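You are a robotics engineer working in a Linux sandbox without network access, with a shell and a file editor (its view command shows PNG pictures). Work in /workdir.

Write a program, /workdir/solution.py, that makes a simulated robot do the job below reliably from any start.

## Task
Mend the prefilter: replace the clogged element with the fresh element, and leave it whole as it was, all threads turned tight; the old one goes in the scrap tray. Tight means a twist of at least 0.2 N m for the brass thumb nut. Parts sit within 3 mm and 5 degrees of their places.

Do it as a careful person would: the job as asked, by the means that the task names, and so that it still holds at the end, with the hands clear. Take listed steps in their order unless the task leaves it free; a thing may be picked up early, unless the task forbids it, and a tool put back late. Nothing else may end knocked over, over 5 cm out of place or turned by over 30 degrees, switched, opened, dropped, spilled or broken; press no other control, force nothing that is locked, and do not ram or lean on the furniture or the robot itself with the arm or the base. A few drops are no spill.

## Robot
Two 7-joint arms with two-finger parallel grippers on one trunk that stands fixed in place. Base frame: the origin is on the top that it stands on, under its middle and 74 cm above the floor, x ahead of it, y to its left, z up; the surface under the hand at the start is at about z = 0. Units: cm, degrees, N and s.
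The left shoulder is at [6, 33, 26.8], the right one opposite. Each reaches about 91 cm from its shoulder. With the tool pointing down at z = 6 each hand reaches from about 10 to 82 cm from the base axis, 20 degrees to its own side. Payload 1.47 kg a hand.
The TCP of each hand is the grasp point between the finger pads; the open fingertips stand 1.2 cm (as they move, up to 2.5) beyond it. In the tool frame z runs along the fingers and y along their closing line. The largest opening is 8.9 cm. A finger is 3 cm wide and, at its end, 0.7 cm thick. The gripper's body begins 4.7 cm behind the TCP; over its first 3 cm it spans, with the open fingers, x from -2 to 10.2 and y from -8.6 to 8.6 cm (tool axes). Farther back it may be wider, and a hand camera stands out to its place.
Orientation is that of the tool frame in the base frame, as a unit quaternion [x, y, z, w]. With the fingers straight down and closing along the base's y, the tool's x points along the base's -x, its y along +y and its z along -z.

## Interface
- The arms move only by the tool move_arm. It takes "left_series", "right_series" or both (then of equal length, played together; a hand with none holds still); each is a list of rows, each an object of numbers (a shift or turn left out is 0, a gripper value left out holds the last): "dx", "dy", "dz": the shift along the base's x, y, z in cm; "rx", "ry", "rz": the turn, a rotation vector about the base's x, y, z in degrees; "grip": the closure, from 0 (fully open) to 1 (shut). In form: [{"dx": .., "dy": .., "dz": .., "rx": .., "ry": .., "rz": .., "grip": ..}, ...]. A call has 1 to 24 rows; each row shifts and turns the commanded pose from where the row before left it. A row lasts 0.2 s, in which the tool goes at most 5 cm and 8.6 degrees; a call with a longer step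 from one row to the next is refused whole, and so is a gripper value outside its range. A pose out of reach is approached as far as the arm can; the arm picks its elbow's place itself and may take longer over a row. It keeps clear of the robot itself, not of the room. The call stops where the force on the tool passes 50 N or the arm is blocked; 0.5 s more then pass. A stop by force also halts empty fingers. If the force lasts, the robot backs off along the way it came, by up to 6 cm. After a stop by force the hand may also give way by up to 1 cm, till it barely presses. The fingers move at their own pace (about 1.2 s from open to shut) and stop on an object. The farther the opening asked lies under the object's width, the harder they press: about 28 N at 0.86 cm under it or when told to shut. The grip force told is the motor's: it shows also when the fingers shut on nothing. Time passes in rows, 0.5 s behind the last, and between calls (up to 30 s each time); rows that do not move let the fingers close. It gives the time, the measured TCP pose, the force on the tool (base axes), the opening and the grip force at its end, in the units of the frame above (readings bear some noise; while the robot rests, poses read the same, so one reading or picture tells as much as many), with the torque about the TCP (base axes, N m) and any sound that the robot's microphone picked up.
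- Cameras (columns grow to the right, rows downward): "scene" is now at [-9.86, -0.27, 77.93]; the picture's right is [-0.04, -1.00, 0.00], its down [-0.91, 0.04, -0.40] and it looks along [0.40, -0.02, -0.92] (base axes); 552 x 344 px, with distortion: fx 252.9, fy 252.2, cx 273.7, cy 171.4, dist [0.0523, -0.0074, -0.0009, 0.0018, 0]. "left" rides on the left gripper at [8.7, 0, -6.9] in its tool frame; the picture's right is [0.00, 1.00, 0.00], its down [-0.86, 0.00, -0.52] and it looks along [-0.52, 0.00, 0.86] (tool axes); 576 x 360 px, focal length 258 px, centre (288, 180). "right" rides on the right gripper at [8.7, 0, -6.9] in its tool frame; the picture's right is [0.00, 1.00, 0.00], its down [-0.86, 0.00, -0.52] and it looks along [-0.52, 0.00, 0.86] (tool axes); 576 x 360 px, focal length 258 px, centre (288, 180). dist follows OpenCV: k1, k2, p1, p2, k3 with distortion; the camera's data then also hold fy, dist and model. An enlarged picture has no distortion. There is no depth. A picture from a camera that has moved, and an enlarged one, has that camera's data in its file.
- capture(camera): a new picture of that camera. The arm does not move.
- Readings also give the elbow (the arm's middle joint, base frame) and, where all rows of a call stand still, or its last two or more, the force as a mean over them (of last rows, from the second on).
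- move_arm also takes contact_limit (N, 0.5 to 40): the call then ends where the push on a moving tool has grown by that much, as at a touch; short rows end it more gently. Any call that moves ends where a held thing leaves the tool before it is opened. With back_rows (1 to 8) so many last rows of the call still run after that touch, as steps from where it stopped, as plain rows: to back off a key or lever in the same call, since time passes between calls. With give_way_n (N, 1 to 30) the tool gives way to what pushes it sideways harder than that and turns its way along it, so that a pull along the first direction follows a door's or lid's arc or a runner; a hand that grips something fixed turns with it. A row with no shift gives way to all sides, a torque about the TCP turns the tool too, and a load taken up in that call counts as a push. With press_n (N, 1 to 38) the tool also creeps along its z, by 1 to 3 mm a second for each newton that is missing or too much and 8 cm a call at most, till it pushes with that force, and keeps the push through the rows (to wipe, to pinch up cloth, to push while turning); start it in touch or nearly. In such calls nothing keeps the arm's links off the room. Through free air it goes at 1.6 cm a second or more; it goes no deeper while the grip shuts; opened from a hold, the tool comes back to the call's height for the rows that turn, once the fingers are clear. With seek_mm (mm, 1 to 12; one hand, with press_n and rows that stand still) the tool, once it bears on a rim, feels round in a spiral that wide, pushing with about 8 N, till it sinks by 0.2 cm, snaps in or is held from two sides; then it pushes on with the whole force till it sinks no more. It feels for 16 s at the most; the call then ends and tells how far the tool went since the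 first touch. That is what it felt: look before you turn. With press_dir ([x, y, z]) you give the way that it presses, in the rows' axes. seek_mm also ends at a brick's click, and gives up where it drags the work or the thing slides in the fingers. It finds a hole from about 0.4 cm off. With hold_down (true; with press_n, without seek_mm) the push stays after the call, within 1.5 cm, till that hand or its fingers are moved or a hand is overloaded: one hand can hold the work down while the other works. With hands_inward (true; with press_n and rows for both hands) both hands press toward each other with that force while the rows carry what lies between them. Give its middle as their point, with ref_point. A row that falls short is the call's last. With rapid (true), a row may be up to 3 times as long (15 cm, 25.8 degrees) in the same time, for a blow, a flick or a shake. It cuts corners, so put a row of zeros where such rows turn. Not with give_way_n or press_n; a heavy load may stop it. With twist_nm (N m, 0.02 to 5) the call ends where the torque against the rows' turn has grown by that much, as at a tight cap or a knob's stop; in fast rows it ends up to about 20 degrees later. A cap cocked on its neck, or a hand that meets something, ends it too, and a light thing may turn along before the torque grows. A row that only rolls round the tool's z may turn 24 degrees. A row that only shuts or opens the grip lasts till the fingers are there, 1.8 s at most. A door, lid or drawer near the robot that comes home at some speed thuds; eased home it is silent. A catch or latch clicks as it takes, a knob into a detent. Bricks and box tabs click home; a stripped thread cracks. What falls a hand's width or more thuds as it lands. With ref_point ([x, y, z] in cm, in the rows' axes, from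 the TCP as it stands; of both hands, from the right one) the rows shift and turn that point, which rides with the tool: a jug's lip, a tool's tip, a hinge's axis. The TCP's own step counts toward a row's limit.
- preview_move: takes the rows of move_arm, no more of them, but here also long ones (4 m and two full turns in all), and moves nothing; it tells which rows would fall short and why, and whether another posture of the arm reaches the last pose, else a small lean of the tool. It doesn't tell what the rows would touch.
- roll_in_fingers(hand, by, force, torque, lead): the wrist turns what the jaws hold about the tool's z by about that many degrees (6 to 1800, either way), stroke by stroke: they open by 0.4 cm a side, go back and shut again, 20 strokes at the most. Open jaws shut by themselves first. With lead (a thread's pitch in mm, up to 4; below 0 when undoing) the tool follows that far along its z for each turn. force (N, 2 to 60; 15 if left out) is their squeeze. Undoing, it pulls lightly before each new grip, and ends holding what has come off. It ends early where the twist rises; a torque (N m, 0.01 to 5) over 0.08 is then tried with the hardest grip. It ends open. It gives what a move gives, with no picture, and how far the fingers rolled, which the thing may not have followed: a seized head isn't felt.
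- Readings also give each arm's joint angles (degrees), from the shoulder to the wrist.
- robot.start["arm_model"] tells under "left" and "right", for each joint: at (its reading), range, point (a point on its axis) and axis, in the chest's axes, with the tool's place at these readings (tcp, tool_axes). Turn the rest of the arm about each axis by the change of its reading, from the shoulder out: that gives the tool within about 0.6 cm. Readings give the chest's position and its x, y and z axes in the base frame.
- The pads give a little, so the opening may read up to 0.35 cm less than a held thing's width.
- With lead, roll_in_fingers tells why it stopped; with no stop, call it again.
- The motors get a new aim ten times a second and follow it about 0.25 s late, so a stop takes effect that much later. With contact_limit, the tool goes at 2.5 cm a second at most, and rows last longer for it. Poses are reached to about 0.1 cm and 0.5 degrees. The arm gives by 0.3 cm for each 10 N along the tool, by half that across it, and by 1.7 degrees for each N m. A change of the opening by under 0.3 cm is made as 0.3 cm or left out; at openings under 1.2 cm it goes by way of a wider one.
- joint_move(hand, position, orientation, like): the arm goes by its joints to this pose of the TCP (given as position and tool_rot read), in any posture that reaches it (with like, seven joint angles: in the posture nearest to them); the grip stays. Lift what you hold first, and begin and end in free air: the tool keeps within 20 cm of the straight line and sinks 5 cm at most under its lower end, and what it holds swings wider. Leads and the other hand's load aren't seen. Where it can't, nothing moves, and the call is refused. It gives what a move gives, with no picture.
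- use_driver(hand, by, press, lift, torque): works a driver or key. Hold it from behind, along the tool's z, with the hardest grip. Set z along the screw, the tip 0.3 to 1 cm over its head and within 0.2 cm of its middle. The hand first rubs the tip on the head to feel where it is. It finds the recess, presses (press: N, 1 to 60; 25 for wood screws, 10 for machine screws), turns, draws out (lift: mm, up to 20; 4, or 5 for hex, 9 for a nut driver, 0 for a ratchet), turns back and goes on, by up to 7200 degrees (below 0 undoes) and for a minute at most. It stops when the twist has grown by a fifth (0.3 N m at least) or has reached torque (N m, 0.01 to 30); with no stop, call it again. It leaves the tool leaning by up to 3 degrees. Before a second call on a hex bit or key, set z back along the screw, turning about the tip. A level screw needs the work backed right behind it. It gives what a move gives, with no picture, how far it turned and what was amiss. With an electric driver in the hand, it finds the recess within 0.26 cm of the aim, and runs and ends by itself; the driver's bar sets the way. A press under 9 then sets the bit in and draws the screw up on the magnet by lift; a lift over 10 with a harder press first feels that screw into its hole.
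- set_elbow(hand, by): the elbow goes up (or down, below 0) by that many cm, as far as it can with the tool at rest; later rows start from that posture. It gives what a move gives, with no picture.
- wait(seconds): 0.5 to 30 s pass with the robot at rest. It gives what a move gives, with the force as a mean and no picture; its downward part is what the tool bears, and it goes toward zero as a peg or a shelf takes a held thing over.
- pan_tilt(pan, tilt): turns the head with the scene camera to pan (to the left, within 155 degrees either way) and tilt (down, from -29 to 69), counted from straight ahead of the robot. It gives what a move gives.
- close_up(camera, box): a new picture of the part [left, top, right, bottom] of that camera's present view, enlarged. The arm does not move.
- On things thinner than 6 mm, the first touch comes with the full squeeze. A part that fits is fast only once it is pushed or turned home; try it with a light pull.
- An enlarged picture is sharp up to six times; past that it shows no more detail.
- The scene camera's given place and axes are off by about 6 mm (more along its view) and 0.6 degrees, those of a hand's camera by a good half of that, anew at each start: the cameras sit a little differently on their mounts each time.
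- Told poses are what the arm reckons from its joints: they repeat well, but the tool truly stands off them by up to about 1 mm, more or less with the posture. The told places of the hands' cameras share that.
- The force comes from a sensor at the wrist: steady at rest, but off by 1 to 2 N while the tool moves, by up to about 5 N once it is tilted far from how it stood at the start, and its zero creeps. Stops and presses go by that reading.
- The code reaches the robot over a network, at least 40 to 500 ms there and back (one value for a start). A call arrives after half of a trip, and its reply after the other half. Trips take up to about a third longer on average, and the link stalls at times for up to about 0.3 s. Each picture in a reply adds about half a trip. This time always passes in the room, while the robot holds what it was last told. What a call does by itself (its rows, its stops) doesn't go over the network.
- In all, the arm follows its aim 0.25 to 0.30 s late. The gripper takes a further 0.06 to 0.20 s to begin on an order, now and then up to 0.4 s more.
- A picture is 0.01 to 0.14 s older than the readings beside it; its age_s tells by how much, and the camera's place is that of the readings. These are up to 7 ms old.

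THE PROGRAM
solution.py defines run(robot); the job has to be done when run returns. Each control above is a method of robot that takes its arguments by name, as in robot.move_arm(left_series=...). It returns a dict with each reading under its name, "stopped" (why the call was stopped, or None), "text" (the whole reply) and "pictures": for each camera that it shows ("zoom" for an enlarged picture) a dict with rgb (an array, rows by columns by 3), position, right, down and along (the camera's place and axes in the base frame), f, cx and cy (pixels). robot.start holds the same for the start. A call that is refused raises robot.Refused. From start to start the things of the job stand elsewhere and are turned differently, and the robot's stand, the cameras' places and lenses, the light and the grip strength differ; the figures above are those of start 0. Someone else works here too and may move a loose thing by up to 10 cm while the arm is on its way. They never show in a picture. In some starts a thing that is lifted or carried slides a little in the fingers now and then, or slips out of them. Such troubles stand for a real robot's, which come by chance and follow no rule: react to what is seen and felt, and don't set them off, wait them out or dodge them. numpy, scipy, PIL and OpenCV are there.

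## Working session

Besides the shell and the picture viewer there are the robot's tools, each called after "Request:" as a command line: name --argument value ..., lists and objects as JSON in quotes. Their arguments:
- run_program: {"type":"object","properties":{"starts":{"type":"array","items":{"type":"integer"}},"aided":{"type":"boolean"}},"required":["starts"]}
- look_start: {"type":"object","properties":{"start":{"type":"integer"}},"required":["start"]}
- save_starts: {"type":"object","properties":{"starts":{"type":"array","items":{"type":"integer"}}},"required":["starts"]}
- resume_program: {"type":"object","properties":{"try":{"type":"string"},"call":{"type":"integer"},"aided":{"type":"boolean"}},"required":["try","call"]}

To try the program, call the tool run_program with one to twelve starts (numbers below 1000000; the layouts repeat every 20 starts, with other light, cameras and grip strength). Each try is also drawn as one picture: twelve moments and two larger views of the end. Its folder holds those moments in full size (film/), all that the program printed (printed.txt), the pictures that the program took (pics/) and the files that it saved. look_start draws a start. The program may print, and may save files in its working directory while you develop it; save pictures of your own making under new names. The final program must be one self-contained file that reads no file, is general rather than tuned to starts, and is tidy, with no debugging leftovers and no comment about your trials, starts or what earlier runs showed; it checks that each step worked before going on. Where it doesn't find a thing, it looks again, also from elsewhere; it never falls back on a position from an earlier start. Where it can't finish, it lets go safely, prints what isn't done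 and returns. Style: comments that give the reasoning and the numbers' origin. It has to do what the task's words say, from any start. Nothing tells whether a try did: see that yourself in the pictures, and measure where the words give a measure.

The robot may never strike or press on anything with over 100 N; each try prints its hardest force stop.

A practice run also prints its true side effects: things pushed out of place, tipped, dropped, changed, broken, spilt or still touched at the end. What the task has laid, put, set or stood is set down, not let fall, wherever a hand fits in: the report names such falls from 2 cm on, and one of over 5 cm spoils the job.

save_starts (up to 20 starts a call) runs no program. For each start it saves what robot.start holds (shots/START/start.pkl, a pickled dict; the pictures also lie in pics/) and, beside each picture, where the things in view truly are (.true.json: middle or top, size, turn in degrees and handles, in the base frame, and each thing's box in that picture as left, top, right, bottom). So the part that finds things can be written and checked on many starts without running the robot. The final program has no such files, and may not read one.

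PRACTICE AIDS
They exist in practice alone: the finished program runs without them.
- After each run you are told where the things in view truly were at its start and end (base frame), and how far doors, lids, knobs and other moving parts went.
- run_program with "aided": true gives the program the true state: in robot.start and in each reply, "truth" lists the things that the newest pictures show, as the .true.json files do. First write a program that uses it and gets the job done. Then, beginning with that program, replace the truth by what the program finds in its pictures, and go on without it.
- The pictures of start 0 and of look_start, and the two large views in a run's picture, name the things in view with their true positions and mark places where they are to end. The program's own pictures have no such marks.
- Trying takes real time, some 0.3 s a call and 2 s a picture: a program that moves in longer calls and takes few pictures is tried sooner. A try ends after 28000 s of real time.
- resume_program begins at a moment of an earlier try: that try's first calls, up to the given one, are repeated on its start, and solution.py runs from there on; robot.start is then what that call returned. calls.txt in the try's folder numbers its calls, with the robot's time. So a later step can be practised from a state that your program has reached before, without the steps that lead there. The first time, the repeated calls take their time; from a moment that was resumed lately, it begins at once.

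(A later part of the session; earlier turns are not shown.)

```bash
cd /workdir && cat dev/b_arm.py
```

```text
# ---------------------------------------------------------------- the arm

def attitude(phi, lean=0.0):
    return Rotation.from_euler("yz", [180.0 + lean, phi - 180.0], degrees=True)


def closure(opening):
    return float(np.clip(1.0 - opening / OPEN, 0.0, 1.0))


def as_row(shift, turn=Rotation.identity()):
    values = [*shift, *turn.as_rotvec(degrees=True)]
    return dict(zip(("dx", "dy", "dz", "rx", "ry", "rz"), map(float, values)))


class Aim(NamedTuple):
    """A pose of the hand."""
    pos: np.ndarray
    phi: float
    lean: float = 0.0

    rot = property(lambda self: attitude(self.phi, self.lean))

    def at_height(self, z):
        return self._replace(pos=at(self.pos, z))

    def backed(self, distance):
        return self._replace(pos=self.carry([0, 0, -distance]))

    def toward(self, other, share):
        return Aim(*(a + share * (b - a) for a, b in zip(self, other)))

    def carry(self, points):
        """Points of the tool frame, in the base frame."""
        return self.pos + self.rot.apply(points)

    def local(self, points):
        return self.rot.inv().apply(points - self.pos)


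class Hand:
    """One arm. Rows are steps from the commanded pose, so that pose is tracked in `aim` and `aim_rot`."""

    def __init__(self, robot, side):
        self.robot, self.side, self.now = robot, side, robot.start
        self.aim, self.aim_rot = self.pos, self.rot
        self.held = None    # the width of what it carries

    def read(self, key):
        return np.array(self.now[f"{self.side}_{key}"], float)

    pos = property(lambda self: self.read("position"))
    rot = property(lambda self: Rotation.from_quat(self.read("tool_rot")))
    force = property(lambda self: self.read("wrist_force"))
    width = property(lambda self: float(self.read("gripper_width")))
    joints = property(lambda self: self.read("joint angles"))

    def outward(self, xy):
        return bearing(np.asarray(xy)[:2] - SHOULDER[self.side])

    def roll_to(self, angle, xy):
        """This bearing as a `phi` that the wrist reaches without winding up: within half a turn of outward."""
        return self.outward(xy) + wrap(angle - self.outward(xy))

    def cramped(self, aim):
        """Whether the arm would fold up so far that it swings its forearm out sideways, where the wall is.

        Fully folded it spans 14 cm from shoulder to wrist. A lean lowers the wrist and calls for more margin.
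        """
        wrist = aim.carry([0, 0, -WRIST_BACK])
        span = math.hypot(apart(wrist, SHOULDER[self.side]) - WRIST_OFFSET, max(wrist[2] - SHOULDER_HEIGHT, 0))
        return span < 15.5 + 0.13 * max(aim.lean, 0)

    def awkward(self, xy, slack):
        """By how much a place is too near or too far for an upright grip, or lies behind the head's mast."""
        shoulder = SHOULDER[self.side]
        radius, to_mast = apart(xy, shoulder), np.linalg.norm(np.linspace(shoulder, xy[:2], 30), axis=1).min()
        return max(0.0, 24.0 - slack - radius, radius - 68.0 - slack, 13.0 - slack - to_mast)

    @property
    def pose(self):
        camera_side, closing = self.aim_rot.as_matrix().T[:2]
        lean = math.degrees(math.asin(np.clip(camera_side[2], -1, 1)))
        return Aim(self.aim.copy(), self.roll_to(bearing(closing) + 90.0, self.aim), lean)

    def call(self, name, **args):
        try:
            self.now = getattr(self.robot, name)(**args)
        finally:
            self.resync()
        if self.held and self.width < self.held - 0.3:
            self.held = None
            raise Trouble("it slipped out of the fingers")

    def resync(self):
        """Keep the tracked pose within what the arm's accuracy and its give under force explain."""
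        give = 0.08 + 0.035 * np.linalg.norm(self.force) * (not self.now.get("stopped"))
        self.aim = np.clip(self.aim, self.pos - give, self.pos + give)
        off = (self.aim_rot * self.rot.inv()).as_rotvec(degrees=True)
        off = np.where(abs(off) > 1.0, 0.0, np.clip(off, -0.4, 0.4))
        self.aim_rot = Rotation.from_rotvec(off, degrees=True) * self.rot

    def play(self, rows, **options):
        """Run any number of rows; gives the reason if they were stopped."""
        for first in range(0, len(rows), 24):
            part = rows[first:first + 24]
            for row in part:
                self.aim = self.aim + [row.get(k, 0.0) for k in ("dx", "dy", "dz")]
                turn = [row.get(k, 0.0) for k in ("rx", "ry", "rz")]
                self.aim_rot = Rotation.from_rotvec(turn, degrees=True) * self.aim_rot
            self.call("move_arm", **{f"{self.side}_series": part}, **options)
            if self.now["stopped"]:
                break
        return self.now["stopped"]

    def rows(self, way, step, turn):
        rows, start, last = [], self.pose, self.aim_rot
        for goal in way:
            shift, swing = goal.pos - start.pos, math.hypot(goal.phi - start.phi, goal.lean - start.lean)
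            count = max(1, math.ceil(np.linalg.norm(shift) / step), math.ceil(swing / turn))
            for k in range(1, count + 1):
                rot = start.toward(goal, k / count).rot
                rows.append(as_row(shift / count, rot * last.inv()))
                last = rot
            start = goal
        return rows

    def reaches(self, way):
        rows = self.rows(way, 10.0, 25.0)
        return len(rows) <= 24 and "every row is in reach" in self.robot.preview_move(
            **{f"{self.side}_series": rows})["text"]

    def move(self, goal, opening=None):
        """Go straight to a pose through free air."""
        rows = self.rows([goal], 3.0, 7.5)
        if opening is not None:
            rows[0]["grip"] = closure(opening)
        elif np.linalg.norm(goal.pos - self.aim) < 0.1 and (goal.rot * self.aim_rot.inv()).magnitude() < 0.01:
            return
        if self.play(rows) or np.linalg.norm(self.pos - goal.pos) > 0.6:
            raise Trouble(self.now["stopped"] or "a pose is out of reach")

    def feel(self, pos, limit, step=0.4):
        """Go straight toward pos, `step` in 0.2 s, till the push has grown by `limit`; tells if it has."""
        shift = pos - self.aim
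        count = max(1, math.ceil(np.linalg.norm(shift) / step))
        return bool(self.play([as_row(shift / count)] * count, contact_limit=limit))

    def settle(self, goal):
        """Trim the pose by its readings: a plain move is only good to 0.1 cm and 0.5 degrees."""
        for _ in range(4):
            shift, turn = goal.pos - self.pos, goal.rot * self.rot.inv()
            if apart(goal.pos, self.pos) < 0.035 and math.degrees(turn.magnitude()) < 0.3:
                return
            self.play([as_row(shift, turn)])

    def grip(self, opening):
        self.held = None
        self.play([{"grip": closure(opening)}])

    def repose(self, pos, phi):
        """Go by the joints to a pose with the tool straight down and the elbow up.

        Both arm links then lie in one upright plane. Their lengths and offsets are from the arm's model.
        """
        upper, fore, pos = 29.77, 35.2, np.asarray(pos, float)
        out, up = apart(pos, SHOULDER[self.side]) - WRIST_OFFSET, pos[2] + WRIST_BACK - SHOULDER_HEIGHT
        span, line = math.hypot(out, up), math.degrees(math.atan2(out, up))

        def corner(a, b):
            return math.degrees(math.acos(np.clip((a * a + span * span - b * b) / (2 * a * span), -1, 1)))

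        shoulder = line - corner(upper, fore) - 10.16
        elbow = line + corner(fore, upper) + 12.7 - shoulder
        mirror, azimuth = -1 if self.side == "left" else 1, self.outward(pos)
        joints = [mirror * azimuth, shoulder, 0.0, elbow, 0.0, 180 - shoulder - elbow, mirror * wrap(azimuth - phi)]
        self.aim, self.aim_rot = pos, attitude(phi)
        self.call("joint_move", hand=self.side, position=pos.tolist(),
                  orientation=self.aim_rot.as_quat().tolist(), like=joints)
```

```bash
cd /workdir && cat dev/c_see.py
```

```text
# ---------------------------------------------------------------- seeing

class View:
    """One picture with the camera that took it. What it shows on the `screens` (flat quadrangles) is ignored."""

    def __init__(self, picture, screens):
        self.rgb, self.screens = np.asarray(picture["rgb"], np.float32), screens
        self.origin = np.array(picture["position"], float)
        self.axes = np.array([picture[k] for k in ("right", "down", "along")], float)
        self.focus = np.array([picture["f"], picture.get("fy") or picture["f"]])
        self.centre = np.array([picture["cx"], picture["cy"]])
        self.dist = picture.get("dist")
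        # The green table is the reference for all colours, which takes the camera's cast out.
        green, blue = tints(self.rgb[::4, ::4])
        table = green > 0.1
        self.table_tints = (np.median(green[table]), np.median(blue[table])) if table.mean() > 0.1 else (0.22, -0.11)

    def placed(self, origin, axes):
        view = copy.copy(self)
        view.origin, view.axes = origin, axes
        return view

    def pixels(self, points):
        local = (np.asarray(points, float) - self.origin) @ self.axes.T
        depth = np.maximum(local[..., 2], 1e-3)
        x, y = local[..., 0] / depth, local[..., 1] / depth
        if self.dist is not None:
            k1, k2, p1, p2, k3 = self.dist
            r2 = np.minimum(x * x + y * y, 3.0)
            gain = 1 + r2 * (k1 + r2 * (k2 + r2 * k3))
            x, y = (x * gain + 2 * p1 * x * y + p2 * (r2 + 2 * x * x),
                    y * gain + 2 * p2 * x * y + p1 * (r2 + 2 * y * y))
        return np.stack([x, y], -1) * self.focus + self.centre

    def shows(self, points):
        uv = self.pixels(points)
        seen = ((uv >= 0) & (uv <= np.array(self.rgb.shape[1::-1]) - 1)).all(-1)
        for corners in self.screens:    # for a point high over the table they are mere background
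            rays = corners - self.origin
            sides = np.sign((points - self.origin) @ np.cross(rays, np.roll(rays, 1, 0)).T)
            seen &= (abs(sides.sum(-1)) < 4) | (points[..., 2] > SOCKET_FLOOR)
        return seen

    def colours(self, points):
        uv = self.pixels(points).astype(np.float32)
        return cv2.remap(self.rgb, uv[..., 0], uv[..., 1], cv2.INTER_LINEAR, borderMode=cv2.BORDER_REPLICATE)

    def plan(self, xy, z, half, cell):
        """A square grid of points at the height z, and the colours seen there."""
        steps = np.arange(-half, half + cell / 2, cell)
        x, y = np.meshgrid(xy[0] + steps, xy[1] + steps, indexing="ij")
        points = np.stack([x, y, np.full_like(x, z)], -1)
        return points, self.colours(points)

    def cast(self, points, z):
        """Where the lines of sight through these points meet the level z."""
        ray = np.asarray(points, float) - self.origin
        return (self.origin + ray * (z - self.origin[2]) / ray[..., 2:])[..., :2]


def circle(xy, z, radii, count):
    """Points on concentric level circles, as an array of angles by radii by 3."""
    turn = np.linspace(0, 2 * np.pi, count, endpoint=False)[:, None]
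    radii = np.atleast_1d(radii)[None]
    x, y = xy[0] + radii * np.cos(turn), xy[1] + radii * np.sin(turn)
    return np.stack([x, y, np.full_like(x, z)], -1)


def tints(colours):
    """Green over red and blue over green, as logarithms: they hardly change with the light."""
    log = np.log(np.asarray(colours) + 8.0)
    return log[..., 1] - log[..., 0], log[..., 2] - log[..., 1]


def colour_maps(colours, table_tints):
    """How surely each cell has each of the parts' colours, from 0 to 1.

    Against the table's tints, white and bare metal lie near (-0.25, 0), brass and the clogged element near
    (-0.45, -0.7), the blue ring near (0.1, 0.5) and the red tray near (-1.1, 0); the limits lie between them.
    """
    def beyond(value, blur):
        return np.clip(0.5 + value / blur, 0, 1).astype(np.float32)

    green, blue = (tint - table for tint, table in zip(tints(colours), table_tints))
    glare = beyond(colours[..., :2].min(-1) - 235, 20)  # a highlight washes out any colour
    return {"yellow": np.maximum(beyond(-0.25 - blue, 0.15) * beyond(green + 0.9, 0.2), glare),
            "pale": np.maximum(beyond(-0.12 - green, 0.1) * beyond(green + 0.6, 0.2) * beyond(blue + 0.3, 0.15), glare),
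            "blue": beyond(blue - 0.2, 0.15)}


class Plan:
    """A picture redrawn as seen from above at one height, to match edges and colours on."""

    def __init__(self, view, xy, z, half, cell):
        self.view, self.z, self.cell, self.facings = view, z, cell, {}
        self.points, colours = view.plan(xy, z, half, cell)
        seen = view.shows(self.points)
        gx, gy = np.gradient(cv2.GaussianBlur(np.log(colours + 20.0), (0, 0), 0.9), axis=(0, 1))
        self.moments = np.dstack([(a * b).sum(-1) * seen for a, b in ((gx, gx), (gy, gy), (gx, gy))])
        self.maps = {name: share * seen for name, share in colour_maps(colours, view.table_tints).items()}

    def cells(self, xy):
        """Plan points as (column, row), the order in which OpenCV takes them."""
        return ((xy - self.points[0, 0, :2]) / self.cell)[..., ::-1].astype(np.float32)

    @staticmethod
    def clarity(moments, normal):
        """How clear an edge with this normal is: one half at a change of 4 % a cell, none if 34 degrees askew."""
        xx, yy, cross = np.moveaxis(moments, -1, 0)
        c, s = np.float32(np.cos(np.radians(normal))), np.float32(np.sin(np.radians(normal)))
        across = xx * c * c + yy * s * s + 2 * cross * c * s
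        edge = np.maximum(np.sqrt(np.maximum(across, 0)) - 1.5 * np.sqrt(np.maximum(xx + yy - across, 0)), 0)
        return edge / (edge + 0.04)

    def votes(self, points, normals, weights, reach):
        """The weighted clarity of an outline for each shift of up to `reach` cells."""
        size = 2 * reach + 1
        votes = np.zeros((size, size), np.float32)
        for cell, normal, weight in zip(self.cells(points).tolist(), normals, weights):
            normal = 5 * round(normal / 5) % 180
            if normal not in self.facings:
                self.facings[normal] = self.clarity(self.moments, normal)
            votes += np.float32(weight) * cv2.getRectSubPix(self.facings[normal], (size, size), cell)
        return votes

    def outline(self, kind, pose):
        """A thing's edges as points, normals and weights. Ten dummy points favour poses that explain more."""
        here, ahead = (self.view.cast(p, self.z) for p in kind.contours(pose, self.view.origin))
        lengths = 10 * np.linalg.norm(ahead - here, axis=1)
        return here, np.degrees(np.arctan2(*(ahead - here).T[::-1])) + 90, lengths / (lengths.sum() + 10)

    def stencils(self, kind, pose):
        """Weights for each colour's map: for it inside the thing's silhouette, against it in a band around."""
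        labels = np.zeros(self.points.shape[:2], np.uint8)
        hulls = [(kind.placed(hull, pose), k + 1) for k, hull in enumerate(kind.hulls.values())]
        for hull, label in sorted(hulls, key=lambda h: -np.linalg.norm(h[0].mean(0) - self.view.origin)):
            corners = np.int32(8 * self.cells(self.view.cast(hull, self.z)))
            cv2.fillConvexPoly(labels, cv2.convexHull(corners), label, shift=3)
        band = (cv2.dilate(labels, cv2.getStructuringElement(cv2.MORPH_ELLIPSE, (7, 7))) > 0) & (labels == 0)
        stencils = {}
        for k, part in enumerate(kind.parts):
            if part.colour != "clear":  # the thin ring counts threefold: only it tells an element's ends apart
                stencils[part.colour] = stencils.get(part.colour, 0) + (labels == k + 1) * (1 + 2.0 * (part.colour == "blue"))
        area = max(sum(s.sum() for s in stencils.values()), 1)
        return {colour: np.float32(s / area - 0.5 * band / max(band.sum(), 1)) for colour, s in stencils.items()}

    def score(self, kind, pose):
        """How well a thing in this pose explains the picture, from 0 to 1: half by edges, half by colours."""
        points, normals, weights = self.outline(kind, pose)
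        moments = cv2.remap(self.moments, self.cells(points)[None], None, cv2.INTER_LINEAR)[0]
        fill = sum((self.maps[colour] * s).sum() for colour, s in self.stencils(kind, pose).items())
        return float(self.clarity(moments, normals) @ weights + fill) / 2

    def sweep(self, kind, pose, half):
        """The best score of this pose when shifted by up to `half`, and the pose so shifted."""
        n = round(half / self.cell)
        votes = self.votes(*self.outline(kind, pose), n)
        for colour, stencil in self.stencils(kind, pose).items():
            votes += cv2.matchTemplate(self.maps[colour], stencil[n:-n, n:-n], cv2.TM_CCORR)
        best = np.unravel_index(votes.argmax(), votes.shape)
        return float(votes[best]) / 2, pose + np.r_[(np.array(best) - n) * self.cell, 0, 0, 0, 0]


def guess_poses(view, kind, xy, half, floor):
    """Scored poses of a thing that rests on this level within `half` of xy, the best first."""
    # The outline changes with the direction of view, so it is drawn anew for tiles some 25 degrees wide.
    count = math.ceil(half / (0.22 * (view.origin[2] - floor)))
    tile, found = half / count, []
    for shift, (tilt, z) in itertools.product(itertools.product(range(1 - count, count, 2), repeat=2), kind.rests.items()):
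        middle = np.asarray(xy)[:2] + tile * np.array(shift)
        plan = Plan(view, middle, floor + z, tile + 1.4 * kind.size, kind.step / 3)
        if plan.maps[kind.head.colour].sum() * plan.cell ** 2 < 2.0:  # less than half a nut's face
            continue
        turns = 360 if tilt % 180 else 1 if kind.round else 180
        tried = [plan.sweep(kind, np.array([*middle, floor + z, angle, tilt, 0.0]), tile)
                 for angle in np.arange(0, turns, min(15, 35 / kind.size))]  # the far end moves 0.6 cm a step
        kept = []
        for score, pose in sorted(tried, key=lambda t: -t[0]):
            if all(apart(pose, other) > 1.5 or abs(wrap(pose[3] - other[3])) > 40 for _, other in kept):
                kept.append((score, pose))
        found += kept[:3]
    return sorted(found, key=lambda f: -f[0])


def refine_pose(views, kind, pose, doubt):
    """Fit a guess from the first view to all views, which tell its height. Gives its score less `doubt`, and it."""
    plans = [Plan(view, pose, pose[2], 3.0 + 1.4 * kind.size, kind.step / 3) for view in views]
    rest = pose[4]

    def score(p):  # a thing is more likely to rest as it does on a flat top
        return np.mean([plan.score(kind, p) for plan in plans]) - doubt(kind, p) - 0.001 * abs(p[4] - rest)

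    sight = np.r_[(views[0].origin - pose[:3]) / (views[0].origin[2] - pose[2]), 0, 0, 0]
    pose = max((pose + rise * sight for rise in np.arange(-0.25, 2.6, 0.25)), key=score)
    best, turn = score(pose), math.degrees(1 / kind.size)
    moves = [sight, *np.diag([1, 1, 1, turn, turn, turn])[:6 if rest == 90 and not kind.round else 5]]
    for step in (0.3, 0.15, 0.07):
        for _ in range(6):
            before = best
            for move, sign in itertools.product(moves, (step, -step)):
                trial = score(pose + sign * move)
                if trial > best + 1e-4:
                    best, pose = trial, pose + sign * move
            if best == before:
                break
    return best, pose


class Disc(NamedTuple):
    xy: np.ndarray
    score: float
    yellow: bool


def fit_disc(view, xy, z, radius):
    """Refine a disc on its rim; gives its middle, its radius and the share of the rim that agrees."""
    xy, size = np.array(xy, float), radius
    for window in (0.18, 0.08):
        points = circle(xy, z, size * (1 + np.linspace(-window, window, 41)), 90)
        colours = cv2.GaussianBlur(view.colours(points), (0, 0), sigmaX=0.2 / window, sigmaY=0.6)
        slope = np.linalg.norm(np.gradient(colours, axis=1), axis=-1)
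        # The innermost strong edge on each spoke is the face's rim; those farther out belong to the flank.
        crest = (slope[:, 1:-1] >= slope[:, :-2]) & (slope[:, 1:-1] > slope[:, 2:])
        crest &= slope[:, 1:-1] > 0.45 * slope.max(1, keepdims=True)
        index = crest.argmax(1) + 1
        good = crest.any(1) & (slope[np.arange(90), index] > 6 * window)
        if good.sum() < 20:
            return xy, size, 0.0
        rim = points[np.arange(90), index, :2][good]
        fit = least_squares(lambda p: np.linalg.norm(rim - p[:2], axis=1) - p[2], [*xy, size],
                            loss="cauchy", f_scale=0.015 * radius)
        xy, size = fit.x[:2], fit.x[2]
    return xy, size, float((abs(fit.fun) < 0.035 * radius).sum() / 90)


def find_discs(view, xy, half, z, radius, share=0.62, tolerance=0.12):
    """Level discs of this radius and height within `half` of xy, of whose rim `share` is seen; clearest first."""
    xy, cell = np.asarray(xy)[:2], radius / 10
    reach, normals = round(half / cell), range(0, 360, 10)
    plan = Plan(view, xy, z, (reach + 13) * cell, cell)
    votes = plan.votes(np.array([xy + radius * unit(a) for a in normals]), normals, [1 / 36] * 36, reach)
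    peaks = np.argwhere((votes > share) & (votes >= cv2.dilate(votes, np.ones((7, 7)))))
    discs = []
    for peak in sorted(peaks, key=lambda p: -votes[tuple(p)])[:8]:
        middle, size, seen = fit_disc(view, xy + (peak - reach) * cell, z, radius)
        face = np.median(view.colours(circle(middle, z, [0.5 * size, 0.7 * size], 24)).reshape(-1, 3), 0)
        if seen >= 0.8 * share and abs(size / radius - 1) < tolerance and all(apart(middle, d.xy) > radius for d in discs):
            discs.append(Disc(middle, float(votes[tuple(peak)]) * seen, bool(tints(face)[1] < -0.35)))
    return sorted(discs, key=lambda d: -d.score)


def find_nut_pairs(view, xy, half):
    """Pairs of brass discs at the height and the spacing of the fitted nuts."""
    nuts = [disc.xy for disc in find_discs(view, xy, half, NUT_TOP, NUT.head.radius) if disc.yellow]
    return [sorted(pair, key=sum) for pair in itertools.combinations(nuts, 2) if abs(apart(*pair) - STUD_SPAN) < 0.6]


def find_tray(view, xy, half):
    """Middle and bearing of the red patch, if it has the whole tray's size."""
    points, colours = view.plan(xy, TRAY_RIM - 0.2, half, 0.2)
    green, blue = tints(cv2.GaussianBlur(colours, (0, 0), 1.0))
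    red = ((green < -0.5) & (blue > -0.4) & view.shows(points)).astype(np.uint8)
    count, labels = cv2.connectedComponents(red)
    for label in range(1, count):
        middle, size, angle = cv2.minAreaRect(points[labels == label][:, :2].astype(np.float32))
        if np.allclose(sorted(size, reverse=True), 2 * TRAY_HALF, atol=1.5):
            return np.array(middle), angle + 90 * (size[1] > size[0])
    return None


def on_leaflet(stands, across, up):
    """Points of the leaflet's board for stands at (x, y, bearing); -1 and 1 are the board's edges."""
    turn = np.exp(1j * np.radians(stands[..., 2:]))
    plan = turn * (across * LEAFLET_HALF[0] + 1j * ((up + 1) / 2 * LEAFLET_LEAN - LEAFLET_HALF[1]))
    return np.stack(np.broadcast_arrays(stands[..., :1] + plan.real, stands[..., 1:2] + plan.imag,
                                        (up + 1) / 2 * LEAFLET_TOP), -1)


def find_leaflet(view, xy, wall_gaps):
    """The stand on the table whose board is brightest against its surroundings, by a coarse and a fine search."""
    along, edge, best = np.tile(np.linspace(-0.9, 0.9, 7), 2), np.repeat([-1, 1], 7), np.array([*xy, 0.0])
    for half, step, margin in ((60.0, 2.0, 0.1), (3.0, 0.3, 0.04)):     # 3 degrees move its ends by 1 cm
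        steps = np.arange(-half, half, step)
        stands = best + np.array(list(itertools.product(steps, steps, 3 * steps)))
        stands, scores = stands[wall_gaps(on_leaflet(stands, np.array([-1, 1]), -1)).min(1) > -6.0], []
        for batch in np.array_split(stands, len(stands) // 5000 + 1):
            inside, outside = (on_leaflet(batch, np.r_[along, size * edge], np.r_[size * edge, along])
                               for size in (1 - margin, 1 + margin))
            contrast = np.log((view.colours(inside)[..., 0] + 20) / (view.colours(outside)[..., 0] + 20))
            scores += list((np.clip(contrast, -0.4, 0.4) * view.shows(outside)).mean(1))
        best = stands[np.argmax(scores)]
    return best


class Camera:
    def __init__(self, robot, name, screens):
        self.robot, self.name, self.screens = robot, name, screens

    def whole(self):
        return View(self.robot.capture(camera=self.name)["pictures"][self.name], self.screens)

    def part(self, wide, point, reach):
        """A picture of `reach` cm round a point, enlarged by no more than the six times that stay sharp."""
        height, width = wide.rgb.shape[:2]
        half = max(wide.focus[1] * reach / max((point - wide.origin) @ wide.axes[2], 1.0), height / 11.5)
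        if half >= height / 2:
            return self.whole()
        half = np.array([half * width / height, half])
        middle = np.clip(wide.pixels(point), half, [width, height] - half)
        box = [int(round(v)) for v in (*(middle - half), *(middle + half))]
        return View(self.robot.close_up(camera=self.name, box=box)["pictures"]["zoom"], self.screens)


class HeadCamera(Camera):
    """The scene camera. `shift` is how far it is off its given place."""

    def __init__(self, robot, screens):
        super().__init__(robot, "scene", screens)
        self.shift, self.wide = np.zeros(3), None

    def look(self, point=None, reach=None):
        if point is None:
            view = self.wide = self.whole()
        else:
            view = self.part(self.wide, point, reach)
        return view.placed(view.origin + self.shift, view.axes)


class HandCamera(Camera):
    """A hand's camera. `mount` is its shift and turn from the seat that it is told to have."""

    def __init__(self, robot, hand, screens):
        super().__init__(robot, hand.side, screens)
        self.hand, self.lens, back = hand, View(robot.start["pictures"][hand.side], screens), hand.rot.inv()
        self.seat, self.mount = (back.apply(self.lens.origin - hand.pos), back.apply(self.lens.axes)), np.zeros(6)

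    def pose(self, pos, rot, mount):
        return (pos + rot.apply(self.seat[0] + mount[:3]),
                (rot * Rotation.from_rotvec(mount[3:], degrees=True)).apply(self.seat[1]))

    def look(self, point, reach):
        pose = self.pose(self.hand.pos, self.hand.rot, self.mount)
        return self.part(self.lens.placed(*pose), point, reach).placed(*pose)

    def calibrate(self, sightings, studs):
        """Fit the mount and both studs to sightings of the nuts; gives the studs and the median miss.

        A mounting error turns with the wrist and the studs do not, so sightings at different rolls part them.
        """
        def misses(p):
            for index, pos, rot, ray in sightings:
                origin, axes = self.pose(pos, rot, p[4:])
                line = ray @ axes
                yield (origin + line * (NUT_TOP - origin[2]) / line[2])[:2] - p[2 * index:2 * index + 2]

        def misfit(p):  # the mount is off by some 0.4 cm and degrees; arcsinh softens a bad sighting
            return np.concatenate([p[4:] / 0.4, *(3 * np.arcsinh(miss / 0.06) for miss in misses(p))])

        fit = least_squares(misfit, np.r_[studs[0], studs[1], self.mount]).x
        self.mount = fit[4:]
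        return [fit[:2], fit[2:4]], float(np.median([np.linalg.norm(miss) for miss in misses(fit)]))
```

```bash
cd /workdir && cat dev/d_table.py && sed -n 1,330p dev/e_job.py
```

```text
# ---------------------------------------------------------------- what stands where

class Block(NamedTuple):
    """An upright prism with a rounded rectangle for its plan."""
    xy: np.ndarray
    top: float
    radius: float = 0.0
    half: tuple = (0.0, 0.0)
    angle: float = 0.0

    def gap(self, points):
        """The gap to each point, below 0 inside. Height counts double, since it is known better."""
        over = abs((points[..., :2] - self.xy) @ axes(self.angle).T) - self.half
        beside = np.linalg.norm(np.maximum(over, 0), axis=-1) + np.minimum(over.max(-1), 0) - self.radius
        return np.maximum(beside, 2 * (points[..., 2] - self.top))


@functools.cache
def hand_shape(opening, lean=0.0):
    """Points on the hand's outside in the tool frame: fingers, knuckles, body, wrist and camera."""
    half = opening / 2
    cuts = np.array([(-20.0, 4.5, 4.5), (-7.7, 3.8, 4.5), (-4.7, 2.0, max(half + 4.2, 6.5)), (-3.2, 1.8, half + 4.0),
                     (-1.5, 1.5, half + 2.6), (0.5, 1.3, half + 1.0), (FINGER_TIP, 1.3, half + 0.8)])  # z, x, y
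    square = [(x, y) for x in (-1, 0, 1) for y in np.linspace(-1, 1, 9) if x or abs(y) == 1]
    points = [(x * np.interp(z, cuts[:, 0], cuts[:, 1]), y * np.interp(z, cuts[:, 0], cuts[:, 2]), z)
              for z in (*cuts[:, 0], 1.5, -0.5, -2.4, -4.0, -5.7, -6.7, -10.0, -13.0, -16.0) for x, y in square]
    camera = [(x, y, -4.7) for x in np.linspace(3.0, 10.2, 6) for y in np.linspace(-2.5, 2.5, 5)]
    wrist = 6.0 if lean < 30 else WRIST_OFFSET + 4.5    # in a far lean its bend may hang low on any side
    points += [(*wrist * unit(turn), -WRIST_BACK) for turn in range(0, 360, 15)]
    return np.array([*points, *camera, (11.0, -2.5, -8.5), (11.0, 2.5, -8.5)])


class Thing:
    """A loose part. Its `place` is "home" on the filter, "aside" on the table, "tray", or "astray"."""

    def __init__(self, name, kind, place):
        self.name, self.kind, self.place, self.pose = name, kind, place, None
        self.misses = []    # the aims of the grips that have failed on it since it was last held

    xy = property(lambda self: self.pose[:2])
    upright = property(lambda self: abs(self.pose[4]) < 25)

    def stand(self, xy, floor, angle=0.0, tilt=0):
        self.pose = np.array([*xy[:2], floor + self.kind.rests[tilt], angle, tilt, 0.0])

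    def point(self, height):
        """The point of its axis at this height over its foot."""
        return self.kind.placed([0, 0, height], self.pose)

    def hull(self):
        return self.kind.placed(self.kind.hull, self.pose)

    def blocks(self):
        for part, hull in self.kind.hulls.items():
            points, plan = self.kind.placed(hull, self.pose), axes(self.pose[3])
            low, high = (f(points[:, :2] @ plan.T, axis=0) for f in (np.min, np.max))
            radius = part.radius * (self.pose[4] % 180 == 0)
            half = np.maximum((high - low) / 2 - radius, 0)
            yield Block((low + high) / 2 @ plan, points[:, 2].max(), radius, half, self.pose[3])


class Table:
    """What stands on the table, to keep the hand and its load clear of it."""

    MIDDLE = np.array([28.0, 6.0])      # of the space between the arms that both reach well

    def __init__(self):
        self.blocks = {"mast": [Block(np.zeros(2), 80.0, 1.5, (2.5, 2.0)), Block(np.zeros(2), 3.0, 5.5)],
                       "shoulders": [Block(xy, 40.0, 7.0) for xy in SHOULDER.values()]}
        self.edges, self.screens = None, []

    def note(self, thing):
        self.blocks[thing.name] = list(thing.blocks())

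    def note_filter(self, studs):
        """The plate with the socket and the studs; the pipe fittings may be on either of its long sides."""
        centre, axis = np.mean(studs, 0), bearing(studs[1] - studs[0])
        self.blocks["filter"] = [Block(centre, 1.0, 0.0, (7.7, 4.2), axis), Block(centre, 4.5, 3.2),
                                 Block(centre, 3.3, 1.0, (1.2, 4.6), axis)]
        self.blocks["studs"] = [Block(stud, STUD_TOP, 0.5) for stud in studs]

    def note_tray(self, middle, angle):
        walls = [Block(middle + side * TRAY_HALF * across @ axes(angle), TRAY_RIM, 0.2, TRAY_HALF * across[::-1], angle)
                 for side in (-1, 1) for across in np.eye(2)]
        self.blocks.update({"tray": [Block(middle, TRAY_FLOOR, 0.0, TRAY_HALF, angle)], "tray walls": walls})

    def chart(self, view):
        """Note the table's edges and the leaflet's stand, as a flight of steps, from the head's view."""
        self.screens.clear()
        points, colours = view.plan(self.MIDDLE, 0.0, 64.0, 0.5)
        top = (tints(cv2.GaussianBlur(colours, (0, 0), 0.8))[0] > view.table_tints[0] - 0.15) & view.shows(points)
        labels = cv2.connectedComponents(cv2.morphologyEx(np.uint8(top), cv2.MORPH_OPEN, np.ones((5, 5))))[1]
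        self.edges = ConvexHull(points[labels == np.bincount(labels[labels > 0]).argmax()][:, :2]).equations
        stand = find_leaflet(view, self.MIDDLE, self.wall_gaps)
        xy, angle, corners = stand[:2], stand[2], np.array([(-1, -1), (1, -1), (1, 1), (-1, 1)])
        self.blocks["leaflet"] = [Block(xy + inset * unit(angle + 90), LEAFLET_TOP * (k + 1) / 8, 0.5,
                                        LEAFLET_HALF - [0, inset], angle)
                                  for k, inset in enumerate(np.arange(8) * LEAFLET_LEAN / 16)]
        # Its print shows the very parts that are looked for, so the board and its foot are screened off.
        self.screens += [on_leaflet(stand, *(1.05 * corners.T)),
                         np.c_[xy + corners * (LEAFLET_HALF + 0.8) @ axes(angle), np.zeros(4)]]
        LOG("leaflet", stand)

    def wall_gaps(self, points):
        """A wall may stand at any edge of the table. The edges are seen to about 1.5 cm."""
        return -(points[..., :2] @ self.edges[:, :2].T + self.edges[:, 2]).max(-1) - 1.5

    def gaps(self, points, but=()):
        """The gap from each point to anything but the things named."""
        gaps = [block.gap(points) for name, blocks in self.blocks.items() if name not in but for block in blocks]
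        return np.min(gaps if "walls" in but else [*gaps, self.wall_gaps(points)], 0)

    def room(self, points, but=()):
        return float(self.gaps(points, but).min())

    def doubt(self, kind, pose):
        """What a match loses where a thing cannot rest: 0.1 for each cm that it floats, sinks in or is off the table."""
        hull = kind.placed(kind.hull, pose)
        floor, room = hull[:, 2].min(), self.room(hull, ("walls",))
        # The table's level is exact, whereas the blocks are up to 1 cm too big.
        return 0.1 * max(0.0, min(floor - 0.2, room - 0.6), -floor - 0.2, -room - 1.0, -self.wall_gaps(hull).min() - 3.0)

    def free_spots(self, thing, avoid):
        """Places to put a thing aside, each with a cost: best are near ones with room round them, in easy reach."""
        grid = self.MIDDLE + np.array(list(itertools.product(np.arange(-30, 30, 1.5), repeat=2)))
        radius = max(part.radius + 0.7 * part.half_length for part in thing.kind.parts)
        gap = self.gaps(np.c_[grid, np.zeros(len(grid))]) - radius
        way, right = (np.linalg.norm(grid - xy, axis=1) for xy in (thing.xy, SHOULDER["right"]))
        awkward = np.maximum(right - 62, 0) + sum(
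            np.maximum(least - np.linalg.norm(grid - xy, axis=1), 0)
            for xy, least in [(SHOULDER["left"], 24), ((0, 0), 21), (SHOULDER["right"], 32), *avoid])
        costs, spots = 0.1 * way - 0.4 * np.minimum(gap, 5.5) + 0.3 * awkward, []
        for k in np.argsort(costs):
            if len(spots) < 60 and gap[k] > 1.5 and right[k] < 66 and all(apart(grid[k], xy) > 2.5 for _, xy in spots):
                spots.append((costs[k], grid[k]))
        return spots


# ---------------------------------------------------------------- getting about

class Grip(NamedTuple):
    """How a thing is taken. With a `turn` the hand leans back by that much before it sets the thing down."""
    aim: Aim
    width: float
    soft: bool
    turn: float = 0.0
    square: bool = False    # upright, from above and on its middle: fit for putting it into the filter

    opening = property(lambda self: self.width + 1.8)


class Mover:
    """Moves the working hand, and what it holds, over the table without touching anything."""

    RIGHT_ASIDE = np.array([30.0, -14.0, 42.0])     # out of the head camera's view of the table
    # The left arm rests swung round to the back; it gets there high and clear of the table's things.
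    LEFT_WAY = [Aim(np.array([36.0, 48.0, 36.0]), 27.0), Aim(np.array([11.0, 82.0, 32.0]), 85.0),
                Aim(np.array([-22.0, 78.0, 32.0]), 122.0)]

    def __init__(self, robot):
        self.robot, self.table = robot, Table()
        self.left, self.right = Hand(robot, "left"), Hand(robot, "right")
        self.hand, self.load, self.grip = self.right, None, None

    def shape(self, opening, lean):
        """Points on the hand and its load, in the tool frame."""
        cargo = [self.grip.aim.local(self.load.hull())] if self.load else []
        return np.vstack([hand_shape(opening, lean), *cargo])

    def rolls(self, xy, angle=0.0, every=15):
        """The values of phi that the wrist allows at xy, at steps from a bearing."""
        rolls = [self.hand.roll_to(angle + turn, xy) for turn in range(0, 360, every)]
        return [phi for phi in rolls if abs(phi - self.hand.outward(xy)) <= WRIST_RANGE]

    def strain(self, aim, shape, but=(), hand=None):
        """A cost for a pose: the room that it lacks of 3 cm, and how near it takes the arm to its limits."""
        hand = hand or self.hand
        stretch = max(0.0, apart(aim.carry([0, 0, -WRIST_BACK]), SHOULDER[hand.side]) - 65.0)
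        roll = abs(aim.phi - hand.outward(aim.pos))
        return (max(0.0, 3.0 - self.table.room(aim.carry(shape), but)) + 10.0 * hand.cramped(aim) + 0.3 * stretch
                + 0.002 * roll + 0.1 * max(0.0, roll - WRIST_RANGE + 5))

    def route(self, entry, goal):
        """Poses that lead up and across to over `entry`, if the arm can follow them and go on to the goal."""
        hand, table, start = self.hand, self.table, self.hand.pose
        shape = self.shape(max(hand.width, 6.6), max(start.lean, goal.lean))
        to_wall = min(1.0, table.wall_gaps(start.carry(shape)).min() - 0.1)
        detour = Aim(at(Table.MIDDLE, 0), hand.outward(Table.MIDDLE))
        for via in ([], [entry._replace(pos=start.pos)], [start._replace(pos=entry.pos)], [detour]):
            way = [start, *via, entry]
            passed = [a.toward(b, share).at_height(0) for a, b in zip(way, way[1:]) for share in np.linspace(0, 1, 16)]
            swept = np.vstack([aim.carry(shape) for aim in passed])
            z = CRUISE - FINGER_TIP - swept[:, 2].min()
            while table.room(swept + [0, 0, z], ("mast", "shoulders", "walls")) < 1.0:  # the arm minds the robot itself
                z += 2.0
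            way = [aim.at_height(max(z, aim.pos[2])) for aim in way]
            if (all(abs(aim.phi - hand.outward(aim.pos)) < WRIST_RANGE + 12 for aim in via)
                    and not any(hand.cramped(aim) for aim in [goal, *(aim.at_height(z) for aim in passed[1:])])
                    and table.wall_gaps(swept).min() > to_wall and hand.reaches([*way, entry, goal])):
                return way
        return None

    def go_over(self, goals, opening=None, backs=(0.0,)):
        """Go to over the first goal in reach, or over a pose that far back along the tool; gives its number."""
        hand = self.hand
        for (index, goal), back in itertools.product(enumerate(goals[:30]), backs):
            way = self.route(goal.backed(back), goal)
            if way:
                LOG("go_over", index, goal, "z", way[-1].pos[2], len(way))
                hand.move(way[0])
                for aim in way[1:]:
                    hand.move(aim, opening)
                if abs(hand.joints[4]) > 10 and abs(goal.lean) < 5:    # the elbow has swung out sideways
                    hand.call("set_elbow", hand=hand.side, by=8)
                return index
        raise OutOfReach("the place is out of reach")

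    def lower(self, pos):
        if self.hand.feel(pos, 8.0, 2.0):
            raise Trouble("something is in the hand's way")

    def rise_clear(self):
        """Rise over everything. At the end of its reach the hand must first come in."""
        hand, height = self.hand, max(LEAFLET_TOP + 9.5, self.hand.aim[2])
        if self.table.edges is not None and not hand.reaches([hand.pose.at_height(height)]):
            inside = Table.MIDDLE if hand is self.right else Table.MIDDLE + [0, 18]
            with contextlib.suppress(OutOfReach):
                self.go_over([Aim(at(inside, height), hand.outward(inside))])
        hand.play(hand.rows([hand.pose.at_height(height)], 3.0, 7.5))

    def rest_left(self, phi):
        self.left.move(self.LEFT_WAY[0]._replace(phi=phi))
        for aim in self.LEFT_WAY[1:]:
            self.left.repose(aim.pos, aim.phi)
        self.hand = self.right

    def stand_aside(self):
        """Both arms out of the head camera's view, the right one in its usual posture."""
        aside = Aim(self.RIGHT_ASIDE, self.right.outward(self.RIGHT_ASIDE))
        if self.hand is self.left:
            self.rise_clear()
            self.rest_left(self.LEFT_WAY[0].phi)
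        if np.linalg.norm(self.right.aim - aside.pos) > 1:
            self.rise_clear()
            self.right.play(self.right.rows([aside], 3.0, 7.5))
            self.right.repose(aside.pos, aside.phi)

    def use(self, hand):
        if hand is not self.hand and not self.load:
            self.stand_aside()
            self.hand = hand
            for aim in self.LEFT_WAY[1::-1] if hand is self.left else []:
                hand.repose(aim.pos, aim.phi)

    def choose_hand(self, xy, slack=0.0, other=False):
        """Go on with the hand that reaches a place better, or with the `other` one if it is not far behind."""
        lead = self.right.awkward(xy, slack) - self.left.awkward(xy, slack)
        self.use(self.left if (lead > 0) != (other and abs(lead) < 8.0) else self.right)


# ---------------------------------------------------------------- finding things

class Finder(Mover):
    """Measures the filter and the tray, and finds the loose parts wherever and however they lie."""

    def __init__(self, robot):
        super().__init__(robot)
        self.head, self.first_view = HeadCamera(robot, self.table.screens), None
        self.cameras = {hand: HandCamera(robot, hand, self.table.screens) for hand in (self.left, self.right)}
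        self.nuts = [Thing(f"{which} nut", NUT, "home") for which in ("first", "second")]
        self.cover, self.old = Thing("cover", COVER, "home"), Thing("clogged element", CLOGGED, "home")
        self.fresh = Thing("fresh element", FRESH, "aside")
        self.things = [*self.nuts, self.cover, self.old, self.fresh]
        self.studs, self.attempt = None, 0

    camera = property(lambda self: self.cameras[self.hand])
    centre = property(lambda self: np.mean(self.studs, 0))
    axis = property(lambda self: bearing(self.studs[1] - self.studs[0]))
    tray = property(lambda self: self.table.blocks["tray"][0])

    def viewpoints(self, point, z, back):
        """Costs and poses for looking at a point. The camera looks inward, so the hand best stands `back` from it."""
        self.choose_hand(point, slack=8.0)
        shape, options = hand_shape(self.hand.width), []
        for phi in self.rolls(point, 7 * self.attempt, 20):
            for shift in itertools.product((back, 12.0, -3.0), (0.0, -8.0, 8.0)):
                aim = Aim(at(point[:2] + np.array(shift) @ axes(phi), z), phi)
                hidden = self.table.room(np.linspace(point, aim.carry(CAMERA), 12)[1:], ("walls", "studs")) < 0
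                options.append((self.strain(aim, shape) + 0.07 * apart(shift, (back, 0)) + 0.5 * hidden, aim))
        return options

    def look_round(self, xy):
        """A wide picture of a place from 26 cm up, with the square to search in it; none where no hand gets there."""
        try:
            self.go_over(cheapest(self.viewpoints(at(xy, 3.0), 26.0, 8.0)))
        except OutOfReach:
            return
        yield self.camera.look(at(xy, 0), 19.0), xy, 14.0

    def outlooks(self, near=None):
        """Pictures to search, each with the middle and half side of its square: by the head, then by a hand."""
        if near is not None:
            yield from self.look_round(near)
        self.stand_aside()
        yield self.head.look(at(Table.MIDDLE, 0), 28.0), Table.MIDDLE, 26.0
        for corner in itertools.product((15, -15), repeat=2):
            yield from self.look_round(Table.MIDDLE + corner)

    def changes(self, colour):
        """The head's pictures of the places where it sees this colour and did not see it at first."""
        self.stand_aside()
        now, before = (Plan(view, Table.MIDDLE, 1.5, 60.0, 0.3) for view in (self.head.look(), self.first_view))
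        gain = cv2.GaussianBlur(now.maps[colour] - cv2.dilate(before.maps[colour], np.ones((3, 3))), (0, 0), 1.5)
        count, labels = cv2.connectedComponents(np.uint8((gain > 0.4) & (self.table.wall_gaps(now.points) > -3.0)))
        patches = sorted((now.points[labels == label] for label in range(1, count)), key=len, reverse=True)
        for point in (patch.mean(0) for patch in patches[:8] if len(patch) > 8):    # a quarter of a nut's outline
            yield self.head.look(point, 12.0), point[:2], 5.0

    def survey(self):
        self.stand_aside()
        self.robot.pan_tilt(pan=8, tilt=62)
        wide = self.head.look()
        self.table.chart(wide)
        rough = next((pair for outlook in self.outlooks() for pair in find_nut_pairs(*outlook)), None)
        if rough is None:
            raise Lost("the filter is not in sight")
        self.measure_studs(rough)
        shift = at(self.centre - np.mean(rough, 0), 0)   # the hand's camera now tells how far the head's is off
        self.head.shift += shift
        self.first_view = wide.placed(wide.origin + shift, wide.axes)
        self.table.chart(self.first_view)
        self.table.note_filter(self.studs)
        for nut, stud in zip(self.nuts, self.studs):
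            nut.stand(stud, BAR_TOP)
        for thing in (self.cover, self.old):
            thing.stand(self.centre, SOCKET_FLOOR, self.axis - 90)
        for thing in self.things[:-1]:
            self.table.note(thing)
        self.search_tray()
        self.fresh.pose = next((pose for outlook in self.outlooks() for _, pose in self.guesses(self.fresh, *outlook)), None)
        if self.fresh.pose is None:
            raise Lost("the fresh element is not in sight")
        self.table.note(self.fresh)
        LOG("survey", self.centre, self.axis, self.tray, self.fresh.pose, shift)

    def measure_studs(self, studs):
        """The parts fit with 1 mm of play, so the studs and the camera's mount are measured from many rolls."""
        self.stand_aside()
        hand, camera, centre, sightings = self.hand, self.camera, np.mean(studs, 0), []
        outward = hand.outward(centre)

        def sight(index, half):
            view = camera.look(at(studs[index], NUT_TOP), NUT.head.radius + half + 0.4)
            for disc in find_discs(view, studs[index], half, NUT_TOP, NUT.head.radius, 0.55)[:1]:
                sightings.append((index, hand.pos, hand.rot, view.axes @ (at(disc.xy, NUT_TOP) - view.origin)))

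        hand.move(Aim(at(centre, 36), outward + 60), OPEN)
        hand.move(hand.pose.at_height(24))
        hand.repose(hand.aim, outward + 60)
        for turn in (60, -30):
            hand.move(Aim(hand.aim, outward + turn))
            sight(0, 3.0)
            sight(1, 3.0)
        if {s[0] for s in sightings} != {0, 1}:
            raise Trouble("the nuts are not where the head saw them")
        studs, miss = camera.calibrate(sightings, studs)
        for index, turns in enumerate([(-55, 25, 105), (105, 25, -55)]):
            for turn in turns:
                hand.move(Aim(at(studs[index], 18.0), outward + turn))
                sight(index, 0.8)
        self.studs, miss = camera.calibrate(sightings, studs)
        LOG("studs", self.studs, miss, len(sightings), camera.mount, apart(*self.studs))
        if len(sightings) < 7 or miss > 0.12 or abs(apart(*self.studs) - STUD_SPAN) > 0.25:
            raise Trouble("the sightings of the nuts disagree")

    def search_tray(self, last=None):
        """Note where the tray is; it is looked for round its last place first."""
        for view, xy, half in self.outlooks(last):
            found = find_tray(view, xy, half + 8)
            if found:
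                LOG("tray", found)
                return self.table.note_tray(*found)
        raise Lost("the tray is not in sight")

    def guesses(self, thing, view, xy, half):
        """Scored poses of the thing that this picture suggests and that no other thing explains, the best first."""
        kind = thing.kind
        found = guess_poses(view, kind, xy, half, 0.0)
        if apart(xy, self.centre) < half + 9:
            found += [guess for floor in kind.perches for guess in guess_poses(view, kind, self.centre, 6.0, floor)]
        others = [t.pose[:3] for t in self.things if t is not thing and t.pose is not None and t.place != "astray"
                  and t.kind.head.colour == kind.head.colour and t.kind is not COVER and kind is not COVER]
        found = [(score - self.table.doubt(kind, pose), pose) for score, pose in found
                 if all(apart(pose, view.cast(other, pose[2])) > 1.5 for other in others)]
        LOG("  guesses", thing.name, xy, half, [(s, p[:5].round(1)) for s, p in sorted(found, key=lambda f: -f[0])[:3]])
        return sorted((guess for guess in found if guess[0] > 0.3), key=lambda guess: -guess[0])

    def leads(self, thing):
        """Poses worth a close look: its last one, then what has changed on the table, then any likeness."""
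        tried = [thing.pose]
        yield thing.pose
        searches = ([outlook] for outlook in self.outlooks(thing.xy))
        for outlooks in itertools.chain([self.changes(thing.kind.head.colour)], searches):
            guesses, spent = [guess for outlook in outlooks for guess in self.guesses(thing, *outlook)], len(tried)
            for score, pose in sorted(guesses, key=lambda guess: -guess[0]):
                if score > 0.36 and len(tried) < spent + 2 and all(apart(pose, other) > 2.5 for other in tried):
                    tried.append(pose)
                    yield pose

    def examine(self, thing, lead):
        """Look at a place from two sides, best 20 cm apart; gives the best score and pose for the thing there."""
        kind, views, half = thing.kind, [], 2.0 + 0.2 * thing.kind.size
        costs, aims = zip(*self.viewpoints(lead[:3], CRUISE + 0.6 * (kind.size - NUT.size), 4.0))
        eyes = np.array([aim.carry(CAMERA) for aim in aims])
        pairs = np.add.outer(costs, costs) + 0.15 * np.maximum(20 - np.linalg.norm(eyes[:, None] - eyes, axis=-1), 0)
        order = np.argsort(pairs.min(1) + [1e-5 * abs(aim.phi - self.hand.pose.phi) for aim in aims])
        for _ in range(2):
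            try:
                order = np.argsort(pairs[order[self.go_over([aims[k] for k in order])]])
            except OutOfReach:
                return 0.0, lead
            views.append(self.camera.look(lead[:3], half + 1.1 * kind.size + 1.0))
        fits = [refine_pose(order, kind, pose, self.table.doubt) for order in (views, views[::-1])
                for _, pose in self.guesses(thing, order[0], lead[:2], half)[:4]]
        score, pose = max(fits, key=lambda fit: fit[0], default=(0.0, lead))
        LOG("examine", thing.name, self.hand.side, score, pose, TRUTH(thing, pose), [(s, round(p[4])) for s, p in sorted(fits, key=lambda f: -f[0])[1:]])
        return score, pose

    def locate(self, thing):
        """A true match scores 0.55 to 0.85, a chance one up to 0.55: a middling one counts only if none is better."""
        self.table.blocks.pop(thing.name, None)
        best = (0.0, None)
        for count, lead in enumerate(self.leads(thing)):
            fit = self.examine(thing, lead)
            if fit[0] > 0.45 and apart(fit[1], lead) > 1.5:     # at the window's edge only a part may have matched
                fit = max(fit, self.examine(thing, fit[1]), key=lambda fit: fit[0])
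            best = max(best, fit, key=lambda fit: fit[0])
            if best[0] > max(0.61 - 0.02 * count, 0.53):
                break
        if best[0] < 0.5:
            raise Lost(f"the {thing.name} is not in sight")
        pose = thing.pose = best[1]
        # On the bare table a thing can only rest in a few ways, which is surer than the fit.
        hull, tilt = thing.hull(), min(thing.kind.rests, key=lambda rest: abs(rest - pose[4]))
        alone = self.table.room(hull * [1, 1, 0], ("walls",)) > 0.3
        if alone or (abs(pose[2] - thing.kind.rests[tilt]) < 0.5 and abs(pose[4] - tilt) < 12):
            thing.stand(pose, 0.0, pose[3], tilt)
        self.table.note(thing)


# ---------------------------------------------------------------- taking and putting

class Handler(Finder):
    """Picks parts up, stands fallen ones up again, sets them down and fits them."""

    # For each way of resting: the hand's lean as it grips, and its turn. At -33 degrees the camera is 1.4 cm
    # over the table, and at 62 the gripper's body is as near to it. What stands on its head is first laid down.
    RIGHTING = {50: [(-15, 50)], 90: [(-33, 90)], 180: [(-33, 90), (-15, 77)]}
    BACK = 5.5      # this far back along the tool, the fingers are clear of any of the parts

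    def __init__(self, robot):
        super().__init__(robot)
        self.blocked = []   # spots where something unseen was in the way

    def holds(self, thing, righting):
        """All ways to take the thing, each with a cost. Those that only carry it into the open cost more."""
        kind, (angle, tilt), right = thing.kind, thing.pose[3:5], self.hand is self.right
```

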